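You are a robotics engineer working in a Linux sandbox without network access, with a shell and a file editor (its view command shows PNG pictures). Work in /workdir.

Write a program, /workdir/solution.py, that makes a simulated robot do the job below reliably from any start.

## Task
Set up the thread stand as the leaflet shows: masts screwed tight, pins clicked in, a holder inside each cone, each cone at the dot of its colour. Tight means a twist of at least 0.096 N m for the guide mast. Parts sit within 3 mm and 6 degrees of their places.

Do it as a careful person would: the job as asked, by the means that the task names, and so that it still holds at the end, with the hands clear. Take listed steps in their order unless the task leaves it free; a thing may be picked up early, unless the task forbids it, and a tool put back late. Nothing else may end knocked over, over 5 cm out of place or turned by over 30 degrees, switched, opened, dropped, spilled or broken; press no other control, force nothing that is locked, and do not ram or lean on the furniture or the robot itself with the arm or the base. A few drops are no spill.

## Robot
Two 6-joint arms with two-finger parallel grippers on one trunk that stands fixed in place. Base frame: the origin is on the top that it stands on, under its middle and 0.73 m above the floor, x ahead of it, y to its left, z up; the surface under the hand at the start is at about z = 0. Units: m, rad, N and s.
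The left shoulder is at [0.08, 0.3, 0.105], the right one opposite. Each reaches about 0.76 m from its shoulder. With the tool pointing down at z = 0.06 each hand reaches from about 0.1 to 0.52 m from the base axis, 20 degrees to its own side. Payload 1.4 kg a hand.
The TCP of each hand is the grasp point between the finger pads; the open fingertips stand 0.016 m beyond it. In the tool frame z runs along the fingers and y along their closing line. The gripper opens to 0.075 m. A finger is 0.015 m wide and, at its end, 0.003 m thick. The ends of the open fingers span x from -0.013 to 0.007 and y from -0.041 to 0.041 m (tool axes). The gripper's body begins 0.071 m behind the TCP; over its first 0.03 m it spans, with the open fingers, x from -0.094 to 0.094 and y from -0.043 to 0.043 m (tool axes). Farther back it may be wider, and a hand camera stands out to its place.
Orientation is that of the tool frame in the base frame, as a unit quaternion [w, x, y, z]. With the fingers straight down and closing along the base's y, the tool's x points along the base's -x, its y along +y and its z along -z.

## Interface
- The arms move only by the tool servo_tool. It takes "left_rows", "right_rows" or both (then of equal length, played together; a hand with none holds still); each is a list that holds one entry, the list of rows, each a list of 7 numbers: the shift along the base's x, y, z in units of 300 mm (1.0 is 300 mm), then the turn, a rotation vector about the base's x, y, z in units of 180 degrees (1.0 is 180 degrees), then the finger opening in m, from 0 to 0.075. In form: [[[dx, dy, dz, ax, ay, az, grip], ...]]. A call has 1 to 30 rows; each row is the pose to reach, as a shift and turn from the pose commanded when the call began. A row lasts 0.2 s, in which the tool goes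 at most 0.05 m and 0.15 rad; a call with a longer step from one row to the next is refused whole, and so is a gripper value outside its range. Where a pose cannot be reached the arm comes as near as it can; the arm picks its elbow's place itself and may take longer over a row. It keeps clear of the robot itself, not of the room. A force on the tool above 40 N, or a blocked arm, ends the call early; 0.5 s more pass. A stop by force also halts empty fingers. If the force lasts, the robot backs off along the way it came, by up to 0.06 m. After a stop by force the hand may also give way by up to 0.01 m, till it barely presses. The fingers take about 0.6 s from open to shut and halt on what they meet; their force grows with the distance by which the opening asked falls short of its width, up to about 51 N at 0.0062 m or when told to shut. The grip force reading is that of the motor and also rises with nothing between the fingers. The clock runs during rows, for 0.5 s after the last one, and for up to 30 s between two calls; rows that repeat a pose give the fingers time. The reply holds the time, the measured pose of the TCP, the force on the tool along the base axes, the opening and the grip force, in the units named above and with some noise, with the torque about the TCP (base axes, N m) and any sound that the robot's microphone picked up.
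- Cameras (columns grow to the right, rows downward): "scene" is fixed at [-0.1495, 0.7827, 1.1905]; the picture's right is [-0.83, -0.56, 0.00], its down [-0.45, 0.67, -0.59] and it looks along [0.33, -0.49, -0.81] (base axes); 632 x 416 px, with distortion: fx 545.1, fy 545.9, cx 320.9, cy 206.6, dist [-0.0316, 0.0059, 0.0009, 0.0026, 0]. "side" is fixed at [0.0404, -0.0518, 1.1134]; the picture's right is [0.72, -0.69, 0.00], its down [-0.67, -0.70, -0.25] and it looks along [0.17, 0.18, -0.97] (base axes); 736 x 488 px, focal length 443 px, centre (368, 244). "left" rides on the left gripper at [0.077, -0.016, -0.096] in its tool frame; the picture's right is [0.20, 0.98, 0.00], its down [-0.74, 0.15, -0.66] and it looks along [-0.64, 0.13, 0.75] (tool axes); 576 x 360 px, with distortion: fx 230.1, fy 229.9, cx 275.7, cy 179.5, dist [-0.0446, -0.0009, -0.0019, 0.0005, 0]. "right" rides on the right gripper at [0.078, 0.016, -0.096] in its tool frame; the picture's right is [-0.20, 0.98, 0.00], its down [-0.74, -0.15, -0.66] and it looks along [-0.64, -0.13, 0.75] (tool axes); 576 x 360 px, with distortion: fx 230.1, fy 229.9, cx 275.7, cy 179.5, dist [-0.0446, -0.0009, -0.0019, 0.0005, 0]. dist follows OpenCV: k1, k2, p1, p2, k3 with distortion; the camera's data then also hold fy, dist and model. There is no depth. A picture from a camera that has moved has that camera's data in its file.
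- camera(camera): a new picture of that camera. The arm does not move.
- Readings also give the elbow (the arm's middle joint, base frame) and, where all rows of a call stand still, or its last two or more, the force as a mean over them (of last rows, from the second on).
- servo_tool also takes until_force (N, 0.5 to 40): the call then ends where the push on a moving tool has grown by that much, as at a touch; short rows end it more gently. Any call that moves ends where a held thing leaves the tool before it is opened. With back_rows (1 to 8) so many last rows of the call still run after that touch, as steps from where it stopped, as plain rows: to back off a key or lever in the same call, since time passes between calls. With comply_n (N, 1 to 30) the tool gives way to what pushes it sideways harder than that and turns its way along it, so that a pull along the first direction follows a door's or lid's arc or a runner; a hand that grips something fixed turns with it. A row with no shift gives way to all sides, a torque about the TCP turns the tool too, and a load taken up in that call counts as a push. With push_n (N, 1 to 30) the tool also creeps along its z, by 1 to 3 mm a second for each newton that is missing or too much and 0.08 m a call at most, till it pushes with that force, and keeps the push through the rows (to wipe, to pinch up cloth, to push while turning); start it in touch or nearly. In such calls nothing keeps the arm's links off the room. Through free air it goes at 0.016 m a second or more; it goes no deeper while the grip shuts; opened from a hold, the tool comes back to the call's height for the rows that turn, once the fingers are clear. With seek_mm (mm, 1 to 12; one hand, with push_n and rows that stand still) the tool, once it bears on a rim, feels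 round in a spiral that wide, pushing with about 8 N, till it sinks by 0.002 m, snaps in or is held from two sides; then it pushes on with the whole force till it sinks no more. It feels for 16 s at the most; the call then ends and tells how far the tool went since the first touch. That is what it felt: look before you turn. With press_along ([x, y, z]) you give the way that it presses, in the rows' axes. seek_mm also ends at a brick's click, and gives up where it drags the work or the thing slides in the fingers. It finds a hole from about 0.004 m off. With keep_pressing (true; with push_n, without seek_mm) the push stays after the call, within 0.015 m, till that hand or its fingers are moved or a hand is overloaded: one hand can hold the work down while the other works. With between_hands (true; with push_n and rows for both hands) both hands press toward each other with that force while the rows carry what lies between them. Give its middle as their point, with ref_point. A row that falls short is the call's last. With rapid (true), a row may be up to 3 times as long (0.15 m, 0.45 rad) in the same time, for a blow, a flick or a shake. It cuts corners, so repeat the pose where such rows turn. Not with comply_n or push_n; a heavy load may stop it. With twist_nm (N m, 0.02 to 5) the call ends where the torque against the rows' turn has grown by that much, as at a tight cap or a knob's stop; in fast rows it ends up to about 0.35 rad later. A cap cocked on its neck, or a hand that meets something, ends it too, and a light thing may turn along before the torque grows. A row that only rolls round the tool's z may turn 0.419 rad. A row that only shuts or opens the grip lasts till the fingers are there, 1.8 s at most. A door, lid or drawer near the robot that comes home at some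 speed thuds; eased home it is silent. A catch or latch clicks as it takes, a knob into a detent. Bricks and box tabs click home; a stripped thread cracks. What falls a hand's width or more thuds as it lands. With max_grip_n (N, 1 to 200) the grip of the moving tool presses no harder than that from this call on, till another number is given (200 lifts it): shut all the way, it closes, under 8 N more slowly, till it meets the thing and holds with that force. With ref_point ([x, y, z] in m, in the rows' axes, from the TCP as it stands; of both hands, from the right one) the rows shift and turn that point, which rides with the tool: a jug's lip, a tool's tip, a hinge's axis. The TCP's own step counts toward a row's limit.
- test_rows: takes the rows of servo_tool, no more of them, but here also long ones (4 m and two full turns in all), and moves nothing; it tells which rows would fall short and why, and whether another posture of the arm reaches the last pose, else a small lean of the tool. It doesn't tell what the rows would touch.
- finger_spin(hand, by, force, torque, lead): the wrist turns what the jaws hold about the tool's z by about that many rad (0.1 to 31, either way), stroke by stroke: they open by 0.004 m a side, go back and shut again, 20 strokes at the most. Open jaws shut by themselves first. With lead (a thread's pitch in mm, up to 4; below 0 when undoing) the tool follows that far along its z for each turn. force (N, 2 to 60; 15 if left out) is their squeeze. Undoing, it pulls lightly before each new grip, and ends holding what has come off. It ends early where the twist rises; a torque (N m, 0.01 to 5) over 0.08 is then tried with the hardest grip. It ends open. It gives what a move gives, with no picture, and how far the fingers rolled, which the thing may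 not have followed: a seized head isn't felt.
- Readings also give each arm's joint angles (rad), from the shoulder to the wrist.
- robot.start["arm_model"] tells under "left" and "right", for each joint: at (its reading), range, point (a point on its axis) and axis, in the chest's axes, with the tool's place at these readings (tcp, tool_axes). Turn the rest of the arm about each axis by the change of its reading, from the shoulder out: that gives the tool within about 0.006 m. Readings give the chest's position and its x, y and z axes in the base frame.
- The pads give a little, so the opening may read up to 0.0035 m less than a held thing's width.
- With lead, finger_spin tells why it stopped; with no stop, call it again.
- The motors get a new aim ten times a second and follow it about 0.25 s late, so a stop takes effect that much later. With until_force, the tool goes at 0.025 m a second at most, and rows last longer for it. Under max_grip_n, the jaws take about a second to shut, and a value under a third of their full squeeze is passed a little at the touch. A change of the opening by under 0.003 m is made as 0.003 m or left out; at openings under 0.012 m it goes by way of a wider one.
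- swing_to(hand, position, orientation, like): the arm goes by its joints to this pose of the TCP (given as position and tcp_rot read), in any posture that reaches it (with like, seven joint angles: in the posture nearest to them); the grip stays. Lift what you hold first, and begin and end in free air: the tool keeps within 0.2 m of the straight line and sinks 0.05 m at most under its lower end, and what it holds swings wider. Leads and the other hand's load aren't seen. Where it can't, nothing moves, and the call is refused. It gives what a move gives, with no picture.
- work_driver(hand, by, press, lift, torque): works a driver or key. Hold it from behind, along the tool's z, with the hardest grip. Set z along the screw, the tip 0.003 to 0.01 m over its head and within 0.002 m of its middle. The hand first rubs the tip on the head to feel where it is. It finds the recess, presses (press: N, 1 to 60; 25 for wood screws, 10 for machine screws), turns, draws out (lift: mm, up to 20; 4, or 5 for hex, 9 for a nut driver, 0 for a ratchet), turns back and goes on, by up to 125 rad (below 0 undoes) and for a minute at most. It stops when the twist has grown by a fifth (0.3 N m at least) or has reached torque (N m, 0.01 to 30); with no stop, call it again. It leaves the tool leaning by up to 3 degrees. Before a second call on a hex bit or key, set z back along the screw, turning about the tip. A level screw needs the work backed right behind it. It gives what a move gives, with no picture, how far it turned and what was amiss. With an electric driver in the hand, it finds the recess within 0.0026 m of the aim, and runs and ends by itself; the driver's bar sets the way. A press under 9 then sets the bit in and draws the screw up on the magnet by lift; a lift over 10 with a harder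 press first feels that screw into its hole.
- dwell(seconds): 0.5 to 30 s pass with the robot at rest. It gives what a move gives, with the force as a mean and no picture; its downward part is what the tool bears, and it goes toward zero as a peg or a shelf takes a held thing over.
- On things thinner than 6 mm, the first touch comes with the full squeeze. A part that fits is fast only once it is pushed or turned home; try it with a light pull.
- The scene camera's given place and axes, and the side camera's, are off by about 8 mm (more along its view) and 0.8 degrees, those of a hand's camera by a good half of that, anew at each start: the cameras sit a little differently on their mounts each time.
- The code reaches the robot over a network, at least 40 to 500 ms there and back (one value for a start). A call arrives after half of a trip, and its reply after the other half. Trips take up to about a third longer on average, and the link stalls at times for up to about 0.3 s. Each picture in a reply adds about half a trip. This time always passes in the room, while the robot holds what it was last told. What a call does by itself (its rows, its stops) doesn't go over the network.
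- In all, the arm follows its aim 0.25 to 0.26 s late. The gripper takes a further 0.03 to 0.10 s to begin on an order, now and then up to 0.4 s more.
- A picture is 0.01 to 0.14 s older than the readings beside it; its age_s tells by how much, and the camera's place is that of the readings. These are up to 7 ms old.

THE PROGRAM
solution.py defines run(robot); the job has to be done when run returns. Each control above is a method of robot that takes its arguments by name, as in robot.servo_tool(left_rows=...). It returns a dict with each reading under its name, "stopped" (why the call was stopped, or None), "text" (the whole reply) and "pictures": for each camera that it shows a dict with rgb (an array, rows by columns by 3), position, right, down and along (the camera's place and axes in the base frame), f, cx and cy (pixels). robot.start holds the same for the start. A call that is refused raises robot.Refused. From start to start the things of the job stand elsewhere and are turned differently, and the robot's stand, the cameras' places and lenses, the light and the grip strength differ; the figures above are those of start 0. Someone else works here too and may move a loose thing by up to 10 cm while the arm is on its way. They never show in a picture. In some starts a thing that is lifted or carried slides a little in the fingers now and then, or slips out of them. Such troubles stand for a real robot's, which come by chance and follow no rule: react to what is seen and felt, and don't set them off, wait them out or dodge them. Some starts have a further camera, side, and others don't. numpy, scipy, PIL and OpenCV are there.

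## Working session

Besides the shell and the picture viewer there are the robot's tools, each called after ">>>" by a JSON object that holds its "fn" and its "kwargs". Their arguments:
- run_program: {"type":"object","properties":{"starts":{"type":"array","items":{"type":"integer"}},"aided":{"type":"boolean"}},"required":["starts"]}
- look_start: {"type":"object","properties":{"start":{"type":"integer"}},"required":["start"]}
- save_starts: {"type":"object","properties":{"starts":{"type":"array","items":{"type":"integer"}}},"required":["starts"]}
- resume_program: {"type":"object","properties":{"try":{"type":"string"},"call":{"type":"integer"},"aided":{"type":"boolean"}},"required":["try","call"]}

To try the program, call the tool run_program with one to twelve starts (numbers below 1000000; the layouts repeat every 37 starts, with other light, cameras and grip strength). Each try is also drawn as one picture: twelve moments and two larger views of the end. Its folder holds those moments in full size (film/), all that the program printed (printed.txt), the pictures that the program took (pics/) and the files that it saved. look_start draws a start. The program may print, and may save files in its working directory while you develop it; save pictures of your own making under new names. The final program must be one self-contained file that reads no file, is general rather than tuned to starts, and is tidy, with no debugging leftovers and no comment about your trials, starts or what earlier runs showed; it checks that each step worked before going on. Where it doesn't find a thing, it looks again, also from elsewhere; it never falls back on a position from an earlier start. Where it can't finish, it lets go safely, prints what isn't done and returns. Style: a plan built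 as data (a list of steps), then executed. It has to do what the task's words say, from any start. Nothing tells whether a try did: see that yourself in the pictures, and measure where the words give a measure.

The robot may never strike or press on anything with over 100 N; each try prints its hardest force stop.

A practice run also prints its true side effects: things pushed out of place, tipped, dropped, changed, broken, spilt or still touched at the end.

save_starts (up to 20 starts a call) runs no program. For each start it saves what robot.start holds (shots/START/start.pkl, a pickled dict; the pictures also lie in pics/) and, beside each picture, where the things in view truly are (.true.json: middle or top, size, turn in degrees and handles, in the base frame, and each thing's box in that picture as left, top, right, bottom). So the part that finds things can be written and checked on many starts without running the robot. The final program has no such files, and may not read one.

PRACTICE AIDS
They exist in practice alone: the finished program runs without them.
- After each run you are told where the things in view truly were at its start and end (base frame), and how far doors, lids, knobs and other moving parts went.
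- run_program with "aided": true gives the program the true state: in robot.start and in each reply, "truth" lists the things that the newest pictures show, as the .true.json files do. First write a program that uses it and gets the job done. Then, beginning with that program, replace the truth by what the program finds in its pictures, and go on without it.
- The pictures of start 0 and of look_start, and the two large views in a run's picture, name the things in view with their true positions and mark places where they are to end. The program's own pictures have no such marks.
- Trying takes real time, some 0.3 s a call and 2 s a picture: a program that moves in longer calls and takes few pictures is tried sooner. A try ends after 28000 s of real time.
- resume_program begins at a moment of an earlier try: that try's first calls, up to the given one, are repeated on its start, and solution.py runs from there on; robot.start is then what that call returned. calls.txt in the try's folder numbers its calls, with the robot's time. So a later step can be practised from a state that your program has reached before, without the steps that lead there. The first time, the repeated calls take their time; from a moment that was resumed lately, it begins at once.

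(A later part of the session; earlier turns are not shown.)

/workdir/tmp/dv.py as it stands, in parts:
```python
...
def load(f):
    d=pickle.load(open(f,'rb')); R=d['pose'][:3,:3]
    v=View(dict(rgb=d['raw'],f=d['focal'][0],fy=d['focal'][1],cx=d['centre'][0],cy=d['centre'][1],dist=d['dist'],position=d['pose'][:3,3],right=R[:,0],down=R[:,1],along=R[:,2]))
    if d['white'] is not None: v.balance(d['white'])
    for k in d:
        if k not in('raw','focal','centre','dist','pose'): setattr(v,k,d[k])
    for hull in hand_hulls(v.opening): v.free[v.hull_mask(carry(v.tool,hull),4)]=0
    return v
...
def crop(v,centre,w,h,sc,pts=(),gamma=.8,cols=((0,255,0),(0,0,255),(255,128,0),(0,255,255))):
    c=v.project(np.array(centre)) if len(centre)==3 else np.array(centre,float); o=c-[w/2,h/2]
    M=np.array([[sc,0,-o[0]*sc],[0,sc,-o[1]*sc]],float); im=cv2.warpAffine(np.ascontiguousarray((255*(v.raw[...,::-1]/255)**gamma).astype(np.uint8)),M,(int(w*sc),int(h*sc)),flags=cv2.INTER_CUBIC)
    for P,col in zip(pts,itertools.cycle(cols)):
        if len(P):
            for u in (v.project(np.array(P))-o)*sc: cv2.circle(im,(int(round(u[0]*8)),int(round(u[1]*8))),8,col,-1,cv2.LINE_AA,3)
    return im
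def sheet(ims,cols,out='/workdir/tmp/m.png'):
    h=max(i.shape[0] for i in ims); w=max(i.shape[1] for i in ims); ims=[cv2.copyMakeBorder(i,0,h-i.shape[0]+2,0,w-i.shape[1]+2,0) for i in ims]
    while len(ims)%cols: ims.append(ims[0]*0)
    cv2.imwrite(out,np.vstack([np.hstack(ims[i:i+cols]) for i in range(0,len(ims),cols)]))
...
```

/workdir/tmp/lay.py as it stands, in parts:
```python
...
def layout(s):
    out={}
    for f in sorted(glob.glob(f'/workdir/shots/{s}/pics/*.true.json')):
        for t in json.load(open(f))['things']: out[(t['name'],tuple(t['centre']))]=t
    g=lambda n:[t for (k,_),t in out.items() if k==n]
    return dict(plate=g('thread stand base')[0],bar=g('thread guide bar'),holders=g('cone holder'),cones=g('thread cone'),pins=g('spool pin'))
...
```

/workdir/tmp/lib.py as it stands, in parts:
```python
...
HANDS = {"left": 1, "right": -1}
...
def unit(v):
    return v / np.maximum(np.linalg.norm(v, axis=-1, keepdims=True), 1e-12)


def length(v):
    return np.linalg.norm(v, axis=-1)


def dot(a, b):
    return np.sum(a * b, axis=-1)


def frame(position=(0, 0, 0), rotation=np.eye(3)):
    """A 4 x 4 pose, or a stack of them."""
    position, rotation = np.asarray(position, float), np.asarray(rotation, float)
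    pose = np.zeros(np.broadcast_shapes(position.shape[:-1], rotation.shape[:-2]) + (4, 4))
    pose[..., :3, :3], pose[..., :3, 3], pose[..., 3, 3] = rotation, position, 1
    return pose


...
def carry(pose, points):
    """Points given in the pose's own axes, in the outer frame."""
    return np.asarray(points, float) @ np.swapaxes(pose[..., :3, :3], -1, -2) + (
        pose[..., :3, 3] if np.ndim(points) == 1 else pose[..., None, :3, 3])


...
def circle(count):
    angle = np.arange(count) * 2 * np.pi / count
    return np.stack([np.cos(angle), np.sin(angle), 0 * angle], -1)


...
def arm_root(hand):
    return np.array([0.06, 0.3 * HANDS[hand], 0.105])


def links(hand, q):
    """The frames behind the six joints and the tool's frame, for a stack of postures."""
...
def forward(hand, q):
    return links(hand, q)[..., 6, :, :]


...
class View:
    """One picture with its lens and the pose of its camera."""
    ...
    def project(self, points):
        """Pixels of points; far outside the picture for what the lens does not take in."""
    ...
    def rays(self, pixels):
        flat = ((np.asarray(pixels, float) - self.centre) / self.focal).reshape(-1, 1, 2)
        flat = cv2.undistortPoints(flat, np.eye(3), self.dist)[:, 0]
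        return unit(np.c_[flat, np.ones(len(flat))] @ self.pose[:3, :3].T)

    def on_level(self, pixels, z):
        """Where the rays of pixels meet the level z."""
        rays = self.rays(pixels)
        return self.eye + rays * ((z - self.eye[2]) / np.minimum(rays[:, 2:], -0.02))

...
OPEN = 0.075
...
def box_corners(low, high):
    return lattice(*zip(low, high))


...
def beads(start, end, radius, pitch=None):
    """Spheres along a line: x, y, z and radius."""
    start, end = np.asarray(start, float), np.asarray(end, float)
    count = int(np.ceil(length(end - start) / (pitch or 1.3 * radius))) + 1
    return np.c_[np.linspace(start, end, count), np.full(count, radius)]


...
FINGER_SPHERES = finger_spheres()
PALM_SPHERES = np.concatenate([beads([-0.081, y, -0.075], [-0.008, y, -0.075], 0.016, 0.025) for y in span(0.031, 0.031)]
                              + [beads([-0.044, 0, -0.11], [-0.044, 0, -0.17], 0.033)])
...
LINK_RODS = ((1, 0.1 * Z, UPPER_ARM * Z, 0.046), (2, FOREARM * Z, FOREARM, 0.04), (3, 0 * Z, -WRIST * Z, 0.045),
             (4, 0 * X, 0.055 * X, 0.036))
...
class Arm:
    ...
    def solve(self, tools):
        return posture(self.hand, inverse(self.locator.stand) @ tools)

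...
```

```bash
cd /workdir/tmp && cat > k1.py <<'E'
from dv import *
import re
o=pickle.load(open('/workdir/runs/026_start12/probe.pkl','rb'))
def groups(h,q,g):
    F=links(h,q); fin=FINGER_SPHERES+[0,g/2,0,0]; lens=np.array([0.086,-0.018*HANDS[h],-0.11])
    S={'fin':np.r_[fin,fin*[1,-1,1,1]],'palm':PALM_SPHERES[:12],'mot':PALM_SPHERES[12:],'lens':np.array([[*lens,.022]]),'stalk':beads([-0.01,0,-0.125],lens+[-0.02,0,-0.008],0.014,0.02)}
    out={k:(carry(F[6],s[:,:3]),s[:,3]) for k,s in S.items()}
    for l,a,b,r in LINK_RODS[1:]: s=beads(a,b,r); out['L%d'%l]=(carry(F[l],s[:,:3]),s[:,3])
    return F,out
def seg(p,a,b):
    t=np.clip(dot(p-a,b-a)/dot(b-a,b-a),0,1); return length(p-a-t[:,None]*(b-a))
def feats(h,q,g):
    F,G=groups(h,q,g); r=arm_root(h); f={}
    for k,(p,rr) in G.items():
        for n,d in (('pole',length(p[:,:2])-rr),('root',seg(p,r*[1,1,0],r)-rr),('plate',length(np.maximum(abs(p-r*[1,1,0])-[.038,.102,.02],0))-rr),('upper',seg(p,F[1,:3,3],F[2,:3,3])-rr),('fore',seg(p,F[2,:3,3],F[3,:3,3])-rr)):
            if n in('upper',) and k=='L2' or n=='fore' and k[0]=='L': continue
            i=d.argmin(); f[n,k]=(d[i],p[i])
    return f
B=[];C=[]
for h,Q,g,t in o:
    m=re.search(r'\(row (\d+): the arm would meet.*?short by ([\d.]+) m',t)
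    if m:
        i=int(m[1])-1
        if i>=8: B.append((h,Q[i-1],Q[i],g,float(m[2]))); C+= [(h,q,g) for q in Q[max(0,i-3):i]]
    elif 'every' in t: C+=[(h,q,g) for q in Q[-6::2]]
if __name__=='__main__':
    print(len(B),len(C))
    FC=[feats(*c) for c in C]; keys=list(FC[0])
    lo={k:np.sort([f[k][0] for f in FC]) for k in keys}
    for k in keys: print(k,lo[k][[0,2,5,10,20]]*1000)
    import collections; cnt=collections.defaultdict(list)
    for h,a,b,g,s in B:
        f=feats(h,b,g); k=min(keys,key=lambda k:f[k][0]-min(lo[k][2],.09)); cnt[k].append((f[k][0],f[k][1][2]))
    for k,v in cnt.items(): v=np.array(v); print(k,len(v),np.percentile(v[:,0],[0,25,50,75,90,100])*1000,'z',np.percentile(v[:,1],[0,50,100])*1000)
E
python3 k1.py
```

```text
255 1245
('pole', 'fin') [-8.8 -4.2 -0.3  3.3  8.8]
('root', 'fin') [51.1 54.4 55.8 60.2 63.8]
('plate', 'fin') [ 0.   0.2  6.   9.8 12.7]
('upper', 'fin') [37.9 39.7 42.7 45.  50.3]
('fore', 'fin') [147.5 147.9 149.1 150.5 152.5]
('pole', 'palm') [-3.7 -0.4  2.3  7.6 13.1]
('root', 'palm') [63.2 65.1 67.9 70.2 75.4]
('plate', 'palm') [36.  40.1 44.4 49.1 53.1]
('upper', 'palm') [46.3 49.8 50.7 54.4 58.7]
('fore', 'palm') [127.7 128.7 130.  130.7 131.9]
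('pole', 'mot') [-2.2  8.3 13.7 20.3 25.9]
('root', 'mot') [61.6 67.8 78.1 87.5 95. ]
('plate', 'mot') [75.1 78.1 81.2 84.1 87.4]
('upper', 'mot') [46.5 52.  61.6 71.3 78.2]
('fore', 'mot') [36.6 36.6 36.8 36.8 36.9]
('pole', 'lens') [-3.6  2.7  9.1 14.7 21.7]
('root', 'lens') [46.7 50.5 51.8 53.3 54.2]
('plate', 'lens') [26.6 28.6 31.4 34.3 41.9]
('upper', 'lens') [25.9 26.1 27.8 29.2 31.4]
('fore', 'lens') [ 92.1  92.9  94.6  96.9 101.4]
('pole', 'stalk') [13.1 16.7 23.2 29.6 36.4]
('root', 'stalk') [57.6 61.9 64.1 66.3 68.6]
('plate', 'stalk') [50.2 54.1 55.8 59.3 62.8]
('upper', 'stalk') [35.8 43.7 47.2 50.1 52. ]
('fore', 'stalk') [88.6 89.  89.8 90.4 92.4]
('pole', 'L2') [-9.  -4.2 -0.1  5.2 11.5]
('root', 'L2') [ 99.1 105.8 116.  118.  129.7]
('plate', 'L2') [142.7 147.7 169.8 171.1 182.3]
('pole', 'L3') [-14.   -9.2  -5.1  -0.    6.5]
('root', 'L3') [53.  62.3 71.5 82.7 91.4]
('plate', 'L3') [103.2 106.3 107.7 113.1 117.3]
('upper', 'L3') [41.6 49.7 58.1 68.1 76.1]
('pole', 'L4') [-29.9 -24.8 -16.8  -8.7   0.3]
('root', 'L4') [ 62.   71.3  80.5  91.7 100.4]
('plate', 'L4') [112.2 115.3 116.7 122.1 126.3]
('upper', 'L4') [50.6 58.7 67.1 77.1 85.1]
('plate', 'lens') 3 [23.8 24.8 25.8 27.2 28.  28.5] z [64.1 65.8 70.5]
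('root', 'lens') 17 [40.3 48.1 49.6 50.1 50.7 51.3] z [ 76.2 140.3 164.8]
('fore', 'mot') 182 [36.6 37.2 37.3 37.6 37.8 38.2] z [136.9 209.3 300.3]
('pole', 'palm') 4 [-8.6 -5.8 -3.6 -2.2 -2.  -2. ] z [154.  172.5 194.5]
('root', 'palm') 2 [64.1 64.6 65.1 65.6 66.  66.2] z [121.9 132.4 142.9]
('pole', 'stalk') 2 [10.4 10.8 11.2 11.6 11.8 12. ] z [178.7 196.1 213.5]
('upper', 'fin') 5 [32.8 34.5 35.7 38.5 39.6 40.3] z [126.7 127.8 136.7]
('upper', 'lens') 14 [21.4 22.6 24.3 25.  26.3 26.6] z [173.7 199.6 217.3]
('plate', 'stalk') 1 [48.1 48.1 48.1 48.1 48.1 48.1] z [76. 76. 76.]
('root', 'fin') 3 [46.9 47.8 48.8 51.1 52.5 53.4] z [ 63.6 122.9 126.8]
('pole', 'L4') 2 [-32.1 -30.2 -28.3 -26.4 -25.3 -24.5] z [189.  204.1 219.2]
('plate', 'fin') 3 [-1.7 -0.9 -0.1  0.3  0.5  0.7] z [-2.5 -1.3 22.7]
('root', 'L3') 1 [48.1 48.1 48.1 48.1 48.1 48.1] z [177.3 177.3 177.3]
('root', 'stalk') 4 [53.7 55.4 58.2 60.4 60.5 60.6] z [102.7 130.1 143.9]
('pole', 'mot') 2 [-8.4 -4.4 -0.4  3.6  6.   7.6] z [224.  232.3 240.7]
('root', 'mot') 1 [62.8 62.8 62.8 62.8 62.8 62.8] z [162.3 162.3 162.3]
('plate', 'mot') 1 [72.5 72.5 72.5 72.5 72.5 72.5] z [107.1 107.1 107.1]
('pole', 'L2') 2 [-12.2 -11.2 -10.1  -9.   -8.4  -8. ] z [279.8 281.7 283.6]
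('fore', 'stalk') 1 [89.2 89.2 89.2 89.2 89.2 89.2] z [101.3 101.3 101.3]
('upper', 'stalk') 1 [31.4 31.4 31.4 31.4 31.4 31.4] z [175.8 175.8 175.8]
('plate', 'palm') 1 [32.2 32.2 32.2 32.2 32.2 32.2] z [53.8 53.8 53.8]
('upper', 'palm') 2 [42.2 42.5 42.7 43.  43.2 43.3] z [105.9 110.8 115.7]
('pole', 'lens') 1 [-9.8 -9.8 -9.8 -9.8 -9.8 -9.8] z [134.2 134.2 134.2]
```

```bash
cd /workdir/tmp && cat > k2.py <<'E'
from k1 import *
import collections
FC=[feats(*c) for c in C]; keys=[k for k in FC[0] if k[0]!='fore' and k[0]!='pole']
lo={k:np.sort([f[k][0] for f in FC]) for k in keys}
rest=[];cnt=collections.defaultdict(list)
for h,a,b,g,s in B:
    f=feats(h,b,g); lim={'root':.06,'plate':.012,'upper':.04}
    k=min(keys,key=lambda k:f[k][0]-lim[k[0]])
    if f[k][0]<lim[k[0]]: cnt[k].append((f[k][0],f[k][1][2]))
    else: rest.append((h,b,g))
for k,v in cnt.items(): v=np.array(v); print(k,len(v),np.percentile(v[:,0],[0,25,50,75,90,100])*1000,'z',np.percentile(v[:,1],[0,50,100])*1000)
print(len(rest))
# picture: clear-swept volume vs blocked, in x-z for |y|<0.02, and x-y slices
def cloud(L):
    P=[]
    for h,q,g in L:
        F,G=groups(h,q,g)
        for k,(p,r) in G.items():
            if k[0]!='L': P.append(np.c_[p*[1,-HANDS[h],1],r])
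    return np.concatenate(P)
P=cloud(C); ims=[]
for z in (0.01,.04,.07,.1,.14,.18,.22):
    im=np.zeros((350,220,3),np.uint8)
    for p in P[abs(P[:,2]-z)<P[:,3]+.005]:
        r=np.sqrt(max(p[3]**2-(p[2]-z)**2,1e-6)); cv2.circle(im,(int((p[0]+.2)*500),int((.15-p[1])*500)),int(r*500),(90,200,90),-1)
    cv2.circle(im,(100,75),2,(0,0,255),-1); cv2.circle(im,(130,225),2,(0,0,255),-1); cv2.putText(im,str(z),(2,12),0,.4,(255,255,255)); ims.append(im)
sheet(ims,7)
for h,q,g in rest[:25]:
    f=feats(h,q,g); print(h,forward(h,q)[:3,3]*1000,*['%s %s %.0f'%(*k,f[k][0]*1000) for k in sorted(f,key=lambda k:f[k][0]-{'root':.05,'plate':0,'upper':.03,'pole':0,'fore':-1}[k[0]])[:3]])
E
python3 k2.py
```

```text
('root', 'lens') 30 [40.3 48.3 50.2 52.4 54.5 59.8] z [ 64.1 133.6 164.8]
('upper', 'lens') 28 [21.4 24.4 26.6 34.2 35.8 37. ] z [128.5 182.  217.3]
('root', 'fin') 10 [46.9 49.4 52.1 56.1 56.7 58.3] z [ 55.  127.  148.5]
('plate', 'fin') 11 [-1.7  1.2  5.3  8.5  9.5 11.5] z [-2.5 22.3 34.8]
('root', 'L3') 2 [48.1 50.5 52.9 55.3 56.8 57.7] z [177.3 179.3 181.3]
('root', 'palm') 1 [58.7 58.7 58.7 58.7 58.7 58.7] z [105.9 105.9 105.9]
173
right [  89.3 -128.3   21.6] pole L4 17 pole L3 21 pole L2 26
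right [  -3.1 -447.5   20.8] plate fin 31 plate palm 61 root palm 119
right [110.  -35.2  30.6] pole fin 13 pole palm 34 plate lens 44
right [ 91.5 -63.9  51.3] pole fin 19 pole palm 31 pole L3 64
right [ 116.6 -141.1   44.3] pole L4 0 plate fin 22 pole L3 24
right [ 161.  -354.   111.8] root palm 75 root fin 76 root lens 78
right [176.7  -7.5  15.5] pole L3 36 pole L2 41 pole L4 45
right [ 67.  -60.7  80.2] pole L4 -17 pole palm -5 pole fin -2
right [130.8 -62.2  54.3] pole fin 31 pole palm 36 pole L3 36
right [ 153.8 -363.8  123.8] root fin 70 root palm 72 upper fin 60
right [121.5  -6.   51.1] pole fin 9 pole palm 30 pole L3 44
right [ 70.7 -51.8  58.3] pole lens -3 pole stalk 10 pole palm 62
right [ 96.4 -21.6  53.1] pole L4 14 pole L3 15 pole mot 27
right [ 185.9 -366.2   63.7] root fin 72 upper fin 54 root palm 82
right [ 58.   -5.4 116.7] pole fin 6 pole L4 14 pole palm 16
right [ 153.8 -387.8   50.6] plate fin 27 root fin 94 upper fin 76
right [73.  -9.9 66.1] pole fin 44 pole palm 64 pole mot 99
right [ 201.9 -270.3   69. ] root fin 70 upper fin 53 root palm 78
right [ 145.1 -165.3   54. ] upper lens 42 root lens 64 upper stalk 56
right [ 46.5 -22.3 118.8] pole fin 24 pole palm 25 pole L4 38
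right [ 174.2 -162.5   33.1] plate lens 26 root lens 96 plate stalk 53
right [ 45.1 -39.1  86.4] pole stalk 12 pole lens 17 pole palm 41
right [  31.4 -440.2   15.6] plate fin 17 root lens 68 root stalk 72
right [ -29.9 -110.6  123.9] pole fin 11 pole L4 33 pole palm 34
right [ 62.3 -32.9  60.8] pole fin 51 pole palm 74 pole lens 84
```

View /workdir/tmp/m.png

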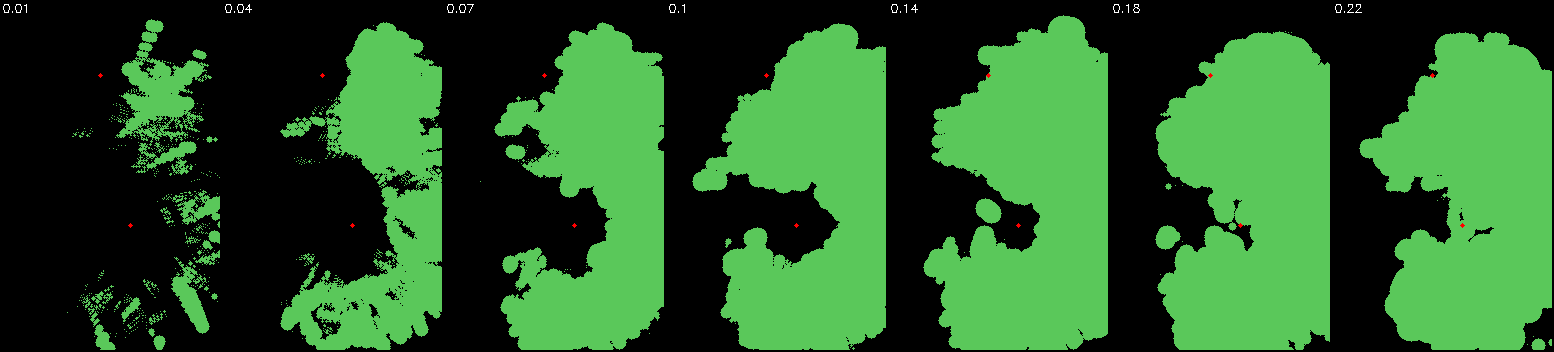

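```bash
cd /workdir/tmp && cat > k3.py <<'E'
from dv import *
st=pickle.load(open('/workdir/shots/12/start.pkl','rb')); ims=[]
for c in st['pictures']:
    if c in('scene','side'):
        v=View(st['pictures'][c]); P=[np.concatenate([circle(24)*.048+Z*z for z in(0,.08)]),np.linspace([0,0,0],[0,0,.6],31),carry(frame([.06,-.3,0]),box_corners([-.038,-.102,0],[.038,.102,.02]))]
        ims.append(crop(v,np.array([0,-.08,.12]),280,250,2.6,P))
sheet(ims,2)
for s in (0,3,8): 
    st=pickle.load(open(f'/workdir/shots/{s}/start.pkl','rb')); print(st['chest position'],st['pictures']['scene']['position'],list(st['pictures']))
E
python3 k3.py
```

```text
[-0.0, -0.0, 0.1049] [-0.1  0.8  1.2] ['scene', 'right', 'left', 'side']
[-0.0001, -0.0001, 0.1049] [-0.2  0.3  0.9] ['scene', 'right', 'left', 'side']
[-0.0001, 0.0001, 0.1049] [ 0.  -0.3  1. ] ['scene', 'right', 'left', 'side']
```

View /workdir/tmp/m.png

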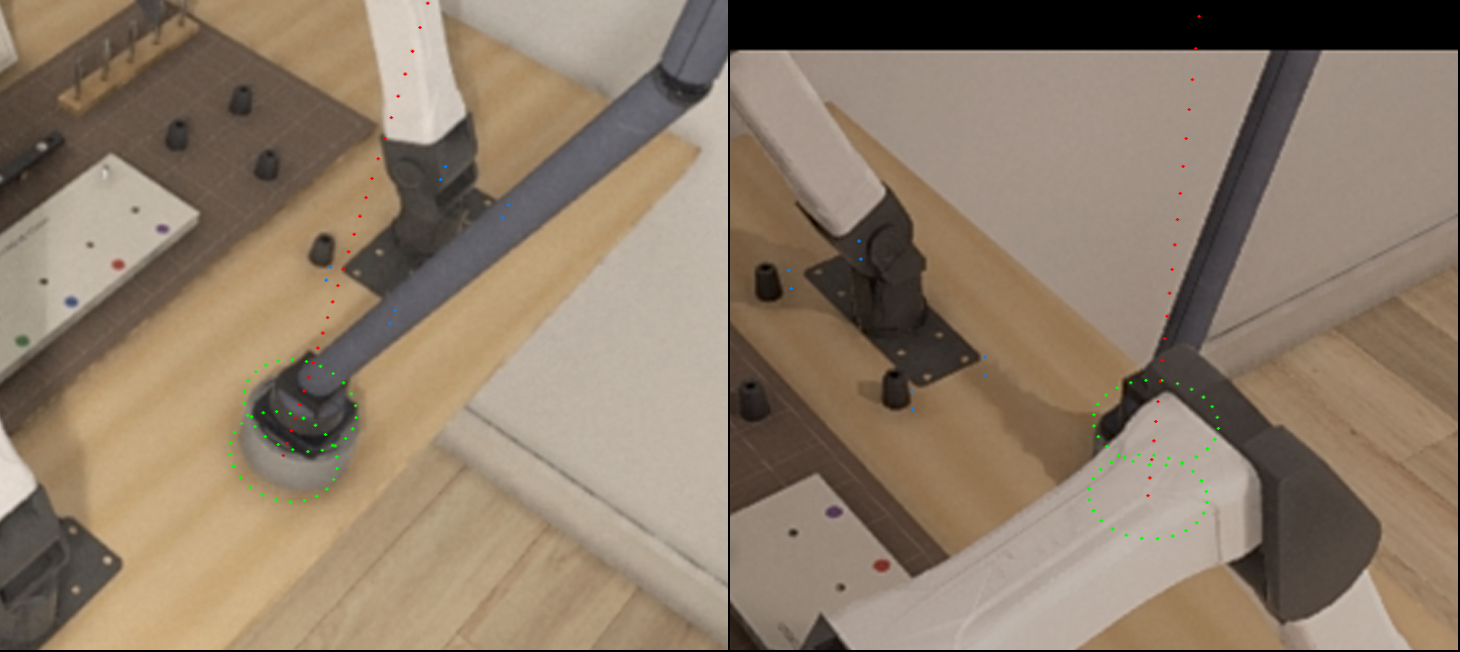

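```bash
cd /workdir/tmp && cat > k3.py <<'E'
from dv import *
st=pickle.load(open('/workdir/shots/12/start.pkl','rb')); N=[]
for c,pp in (('scene',[(318,378),(688,88)]),('side',[(450,350),(567,52)])):
    v=View(st['pictures'][c]); o=v.project(np.array([0,-.08,.12]))-[140,125]; r=v.rays(np.array(pp)/2.6+o); n=unit(np.cross(*r)); N.append((n,n@v.eye,v.eye,r))
d=unit(np.cross(N[0][0],N[1][0])); d*=np.sign(d[2]); p=np.linalg.solve([N[0][0],N[1][0],Z],[N[0][1],N[1][1],.1]); print(d*1000,p*1000)
for r in N[0][3]:
    t=np.linalg.lstsq(np.c_[r,-d],p-N[0][2],rcond=None)[0]; print((p+t[1]*d)*1000)
ims=[]
for s in (0,3,8,14,20,27):
    st=pickle.load(open(f'/workdir/shots/{s}/start.pkl','rb')); v=View(st['pictures']['scene'])
    ims.append(crop(v,np.array([-.05,0,.25]),330,300,1.3,[p+d*np.linspace(0,.5,26)[:,None]]))
sheet(ims,3)
E
python3 k3.py
```

```text
[-337.9   -5.8  941.2] [  1.    2.9 100. ]
[ -9.8   2.7 130.1]
[-162.2    0.1  554.8]
```

View /workdir/tmp/m.png

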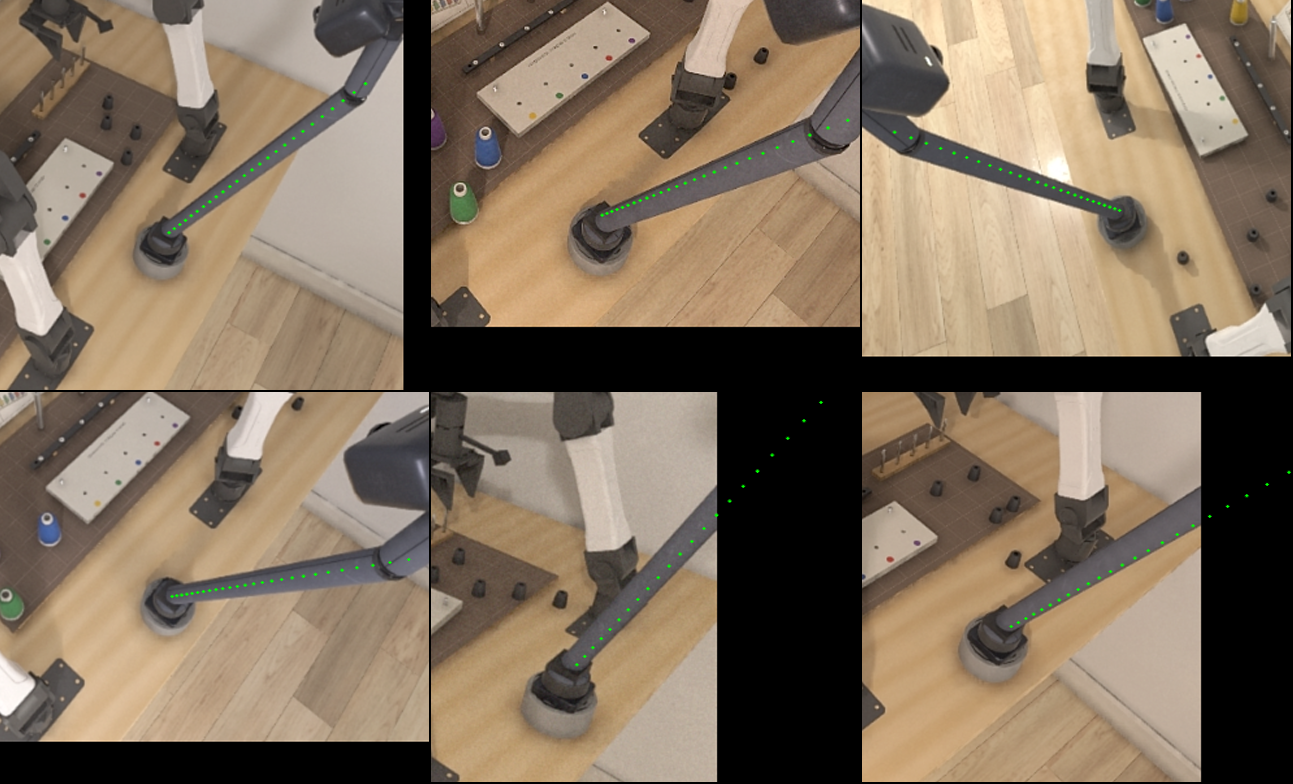

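```bash
cd /workdir/tmp && cat > k4.py <<'E'
from k1 import *
import collections
def cyl(p,r,h): return np.hypot(np.maximum(length(p[:,:2])-r,0),np.maximum(p[:,2]-h,0))
def feats2(h,q,g):
    F,G=groups(h,q,g); r=arm_root(h); f={}
    for k,(p,rr) in G.items():
        for n,d in (('foot',cyl(p,.048,.05)-rr),('neck',cyl(p,.035,.115)-rr),('boom',seg(p,Z*.1,np.array([-.162,0,.555]))-rr-.02),('root',seg(p,r*[1,1,0],r)-rr-.04),('plate',length(np.maximum(abs(p-r*[1,1,0])-[.038,.102,.02],0))-rr),('upper',seg(p,F[1,:3,3],F[2,:3,3])-rr-.03)):
            if n=='upper' and k=='L2': continue
            i=d.argmin(); f[n,k]=d[i]
    return f
if __name__=='__main__':
  for G_ in (None,.075):
    keys=list(feats2(*C[0])); A=np.array([list(feats2(h,q,G_ or g).values()) for h,q,g in C]); Bm=np.array([list(feats2(h,b,G_ or g).values()) for h,a,b,g,s in B])
    th=np.minimum(np.percentile(A,1.,0),.06); ex=(Bm-th).min(1); print('G',G_,'blocked excess',np.percentile(ex,[10,25,50,75,90,100])*1000,'clear refused',((A-th).min(1)<0).mean())
    print({k:round(t*1000) for k,t in zip(keys,th) if t<.06})
    for i in np.argsort(-ex)[:14]:
        h,a,b,g,s=B[i]; F=links(h,b); print(h[0],forward(h,b)[:3,3]*1000,b*57.3,g,s,*['%s %s %.0f'%(*keys[k],Bm[i,k]*1000) for k in np.argsort(Bm[i])[:3]])
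E
python3 k4.py
```

```text
G None blocked excess [-13.3  -7.8  -2.2   5.7  12.9  29.2] clear refused 0.16947791164658635
{('foot', 'fin'): -1, ('neck', 'fin'): -11, ('boom', 'fin'): -5, ('root', 'fin'): 21, ('plate', 'fin'): 10, ('upper', 'fin'): 16, ('foot', 'palm'): 16, ('neck', 'palm'): -1, ('boom', 'palm'): 4, ('root', 'palm'): 32, ('plate', 'palm'): 51, ('upper', 'palm'): 26, ('foot', 'mot'): 49, ('neck', 'mot'): 24, ('boom', 'mot'): 28, ('root', 'mot'): 49, ('upper', 'mot'): 42, ('foot', 'lens'): 39, ('neck', 'lens'): 6, ('boom', 'lens'): 2, ('root', 'lens'): 14, ('plate', 'lens'): 35, ('upper', 'lens'): -1, ('foot', 'stalk'): 50, ('neck', 'stalk'): 27, ('boom', 'stalk'): 24, ('root', 'stalk'): 27, ('upper', 'stalk'): 21, ('boom', 'L2'): 37, ('neck', 'L3'): 27, ('boom', 'L3'): 19, ('root', 'L3'): 45, ('upper', 'L3'): 42, ('neck', 'L4'): 16, ('boom', 'L4'): 5, ('root', 'L4'): 54, ('upper', 'L4'): 51}
r [  74.7 -155.7   82.4] [ 42.8 -18.  138.2  68.3  29.4 -22.2] 0.02 0.003 upper palm 55 upper lens 55 plate fin 56
r [  88.2 -163.8   50.2] [ 79.9   5.5 124.3  80.1 -15.6 -74.2] 0.075 0.009 plate fin 37 neck lens 54 neck stalk 54
l [136.4 195.2  67.8] [-77.    2.9 126.8  77.8   9.4 -33.2] 0.045 0.004 plate fin 36 upper lens 46 upper fin 61
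r [  72.7 -450.1   51. ] [-82.3 -14.2 133.9  75.6  11.1 113.6] 0.02 0.005 plate fin 36 upper fin 60 upper palm 63
r [  96.2 -429.8   74.4] [-37.4 -15.3 136.7  72.7 -17.6  47.6] 0.045 0.006 plate fin 36 upper fin 39 root fin 48
r [  52.1 -441.8   53.4] [-98.9  -1.8 127.5  74.2  -8.  -58.4] 0.075 0.009 plate fin 32 upper fin 58 root fin 63
r [ 86.2 -30.1  34.8] [ 70.1  -4.7 133.2  33.3  31.2  30.5] 0.02 0.003 foot fin 21 neck fin 23 neck palm 35
l [ 97.  152.1  34.9] [ -78.9  -16.4  138.6   67.4  -11.9 -101.2] 0.02 0.008 plate fin 31 upper palm 64 upper fin 65
r [ 116.5 -161.9   49.1] [ 52.6  -0.8 128.3  77.1  27.9  86.3] 0.045 0.003 plate fin 30 upper fin 70 root fin 79
r [ 133.7 -182.3   50.3] [ 79.4 -13.9 136.9  64.8  -8.   39.4] 0.02 0.005 plate fin 29 upper lens 47 upper stalk 57
r [ 24.9 -68.2  77.5] [ 78.6 -25.4 140.6  44.3  13.8 -72.5] 0.045 0.007 neck fin 8 foot fin 21 boom fin 27
l [ 69.2 -14.1  72.8] [-72.5  13.5 106.2  54.6 -33.1  -7.8] 0.045 0.006 neck fin 7 foot fin 21 boom fin 28
r [ 112.6 -431.    64.5] [-47.2 -29.8 140.7  70.3 -31.8 -87. ] 0.045 0.003 plate fin 33 upper fin 37 upper palm 44
r [  42.7 -401.5   87. ] [-110.5  -28.2  134.5   77.7   -4.6  -48.1] 0.02 0.004 upper fin 34 root fin 43 upper palm 43
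G 0.075 blocked excess [-13.3  -7.8  -4.    2.3   8.8  28.5] clear refused 0.1718875502008032
{('foot', 'fin'): -1, ('neck', 'fin'): -14, ('boom', 'fin'): -5, ('root', 'fin'): 18, ('plate', 'fin'): 7, ('upper', 'fin'): 14, ('foot', 'palm'): 16, ('neck', 'palm'): -1, ('boom', 'palm'): 4, ('root', 'palm'): 32, ('plate', 'palm'): 51, ('upper', 'palm'): 26, ('foot', 'mot'): 49, ('neck', 'mot'): 24, ('boom', 'mot'): 28, ('root', 'mot'): 49, ('upper', 'mot'): 42, ('foot', 'lens'): 39, ('neck', 'lens'): 6, ('boom', 'lens'): 2, ('root', 'lens'): 14, ('plate', 'lens'): 35, ('upper', 'lens'): -1, ('foot', 'stalk'): 50, ('neck', 'stalk'): 27, ('boom', 'stalk'): 24, ('root', 'stalk'): 27, ('upper', 'stalk'): 21, ('boom', 'L2'): 37, ('neck', 'L3'): 27, ('boom', 'L3'): 19, ('root', 'L3'): 45, ('upper', 'L3'): 42, ('neck', 'L4'): 16, ('boom', 'L4'): 5, ('root', 'L4'): 54, ('upper', 'L4'): 51}
l [136.4 195.2  67.8] [-77.    2.9 126.8  77.8   9.4 -33.2] 0.045 0.004 plate fin 35 upper lens 46 upper fin 50
r [  88.2 -163.8   50.2] [ 79.9   5.5 124.3  80.1 -15.6 -74.2] 0.075 0.009 plate fin 37 neck lens 54 neck stalk 54
r [ 116.5 -161.9   49.1] [ 52.6  -0.8 128.3  77.1  27.9  86.3] 0.045 0.003 plate fin 33 upper fin 57 root fin 67
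r [  52.1 -441.8   53.4] [-98.9  -1.8 127.5  74.2  -8.  -58.4] 0.075 0.009 plate fin 32 upper fin 58 root fin 63
r [  74.7 -155.7   82.4] [ 42.8 -18.  138.2  68.3  29.4 -22.2] 0.02 0.003 plate fin 33 upper fin 39 root fin 48
r [  34.9 -440.9   62.5] [-89.4 -26.  138.2  64.8   3.   53.5] 0.075 0.008 plate fin 26 upper fin 37 root fin 47
r [  72.7 -450.1   51. ] [-82.3 -14.2 133.9  75.6  11.1 113.6] 0.02 0.005 plate fin 24 upper fin 35 root fin 44
r [  87.6 -437.9   69.9] [-45.7 -31.1 142.9  63.1 -18.3  35.7] 0.02 0.003 plate fin 22 upper fin 28 upper lens 36
l [ 94.3 399.7  56.2] [ 66.7 -15.4 136.2  72.7  -8.3 -47.2] 0.075 0.007 upper fin 27 plate fin 29 root fin 33
r [ 153.8 -387.8   50.6] [-79.9   2.5 134.7  73.1  16.  -47.2] 0.045 0.004 plate fin 26 upper fin 32 root fin 41
r [ 62.3 -32.9  60.8] [ 67.2  10.9 116.1  57.1  30.9 -25.1] 0.02 0.006 neck fin -2 foot fin 12 boom fin 21
r [   5.8 -464.    32.5] [-88.4 -26.4 147.2  54.5  -5.1  89.3] 0.02 0.004 plate fin 19 upper fin 45 root fin 50
r [  64.6 -397.    77.3] [-58.1 -24.7 137.9  76.3 -25.3 -36.4] 0.075 0.005 upper lens 19 plate fin 25 root lens 26
l [ 69.2 -14.1  72.8] [-72.5  13.5 106.2  54.6 -33.1  -7.8] 0.045 0.006 neck fin -2 boom fin 15 foot fin 29
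```

```bash
cd /workdir/tmp && cat > k5.py <<'E'
from k4 import *
from scipy.optimize import minimize
def prep(L,G_):
    P=[];U=[]
    for h,q,g in L:
        F,G=groups(h,q,G_ or g); m=np.array([1,-HANDS[h],1]); P.append(np.concatenate([p for k,(p,r) in G.items() if k!='L2'])*m); U.append(F[1:3,:3,3]*m)
    return np.array(P),np.array(U),np.concatenate([r for k,(p,r) in G.items() if k!='L2'])
def segb(p,a,b):
    t=np.clip(dot(p-a,b-a)/dot(b-a,b-a),0,1); return length(p-a-t[...,None]*(b-a))
r=arm_root('right')
def dist(x,P,U,R):
    cy=lambda p,rr,h,m:np.hypot(np.maximum(length(p[...,:2])-rr,0),np.maximum(p[...,2]-h,0))-m
    a,b=U[:,None,0],U[:,None,1]
    D=[cy(P,x[0],x[1],0),cy(P,x[2],x[3],0),segb(P,Z*.1,np.array([-.162,0,.555]))-x[4],length(np.maximum(abs(P-r*[1,1,0])-x[5:8],0)),cy(P-r*[1,1,0],x[8],x[9],0),segb(P,a,b)-x[10]]
    return np.stack([(d-R).min(1) for d in D],1)
for G_ in (.075,None):
    A=prep(C[::1],G_); Bb=prep([(h,b,g) for h,a,b,g,s in B],G_)
    def loss(x):
        x=x/1000; return (np.log1p(np.exp(-dist(x,*A).min(1)/.002)).sum()+3*np.log1p(np.exp(dist(x,*Bb).min(1)/.002)).sum())
    o=minimize(loss,[48,50,30,115,20,45,110,45,55,130,40],method='L-BFGS-B',options=dict(maxiter=25,eps=.3)); x=o.x/1000
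    a,b=dist(x,*A),dist(x,*Bb); print(G_,o.x,o.fun,'clear',np.percentile(a.min(1),[0,1,5,10])*1000,'blocked',np.percentile(b.min(1),[50,75,90,97,100])*1000,np.bincount(b.argmin(1)))
E
time python3 k5.py
```

```text
0.075 [ 51.7  42.9  31.7  86.8  16.6  41.5 103.   55.6  61.4 115.   34.8] 780.8549621194117 clear [-12.3  -7.5  -3.4  -1.3] blocked [-3.1 -0.4  2.2  5.6  8.3] [29 31 47 52 54 42]
None [ 60.2  40.9  30.8 115.2  18.5  42.7 112.6  58.7  59.3 131.4  31.6] 1727.9978325185093 clear [-16.  -12.8  -7.   -4.3] blocked [-3.5  2.3  9.9 13.4 22.8] [27 48 33 55 67 25]
real	0m57.377s
user	0m56.053s
sys	0m4.585s
```

```bash
cd /workdir/tmp
cat > k6.py <<'E'
from dv import *
st=pickle.load(open('/workdir/shots/0/start.pkl','rb')); v=View(st['pictures']['side'])
print((v.on_level(np.array([[722,343],[605,487],[372,38],[148,217],[300,402],[610,182],[464,57]]),0)-[.3,.04,0])*1000)
ims=[]
for s in (3,19,8):
    st=pickle.load(open(f'/workdir/shots/{s}/start.pkl','rb')); import lay; L=lay.layout(s); M=np.array(L['bar'][0]['centre'])*[1,1,0]-X*.06
    for c in ('scene','side'):
        if c in st['pictures']:
            v=View(st['pictures'][c]); h,w=v.light.shape; r=np.concatenate([np.linspace(a,b,30) for a,b in (([.36,-.6,0],[.36,.6,0]),([-.44,-.6,0],[.36,-.6,0]),([-.44,.6,0],[.36,.6,0]),([-.44,-.6,0],[-.44,.6,0]))])
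            ims.append(crop(v,(w/2,h/2),w,h,480/w,[r+M]))
sheet(ims,3)
E
python3 k6.py
```

```text
[[ 390.8 -668.7    0. ]
 [ -68.5 -671.     0. ]
 [ 380.6  557.6    0. ]
 [-429.1  568.8    0. ]
 [-447.1  -53.6    0. ]
 [ 527.1 -213.     0. ]
 [ 528.6  325.5    0. ]]
```

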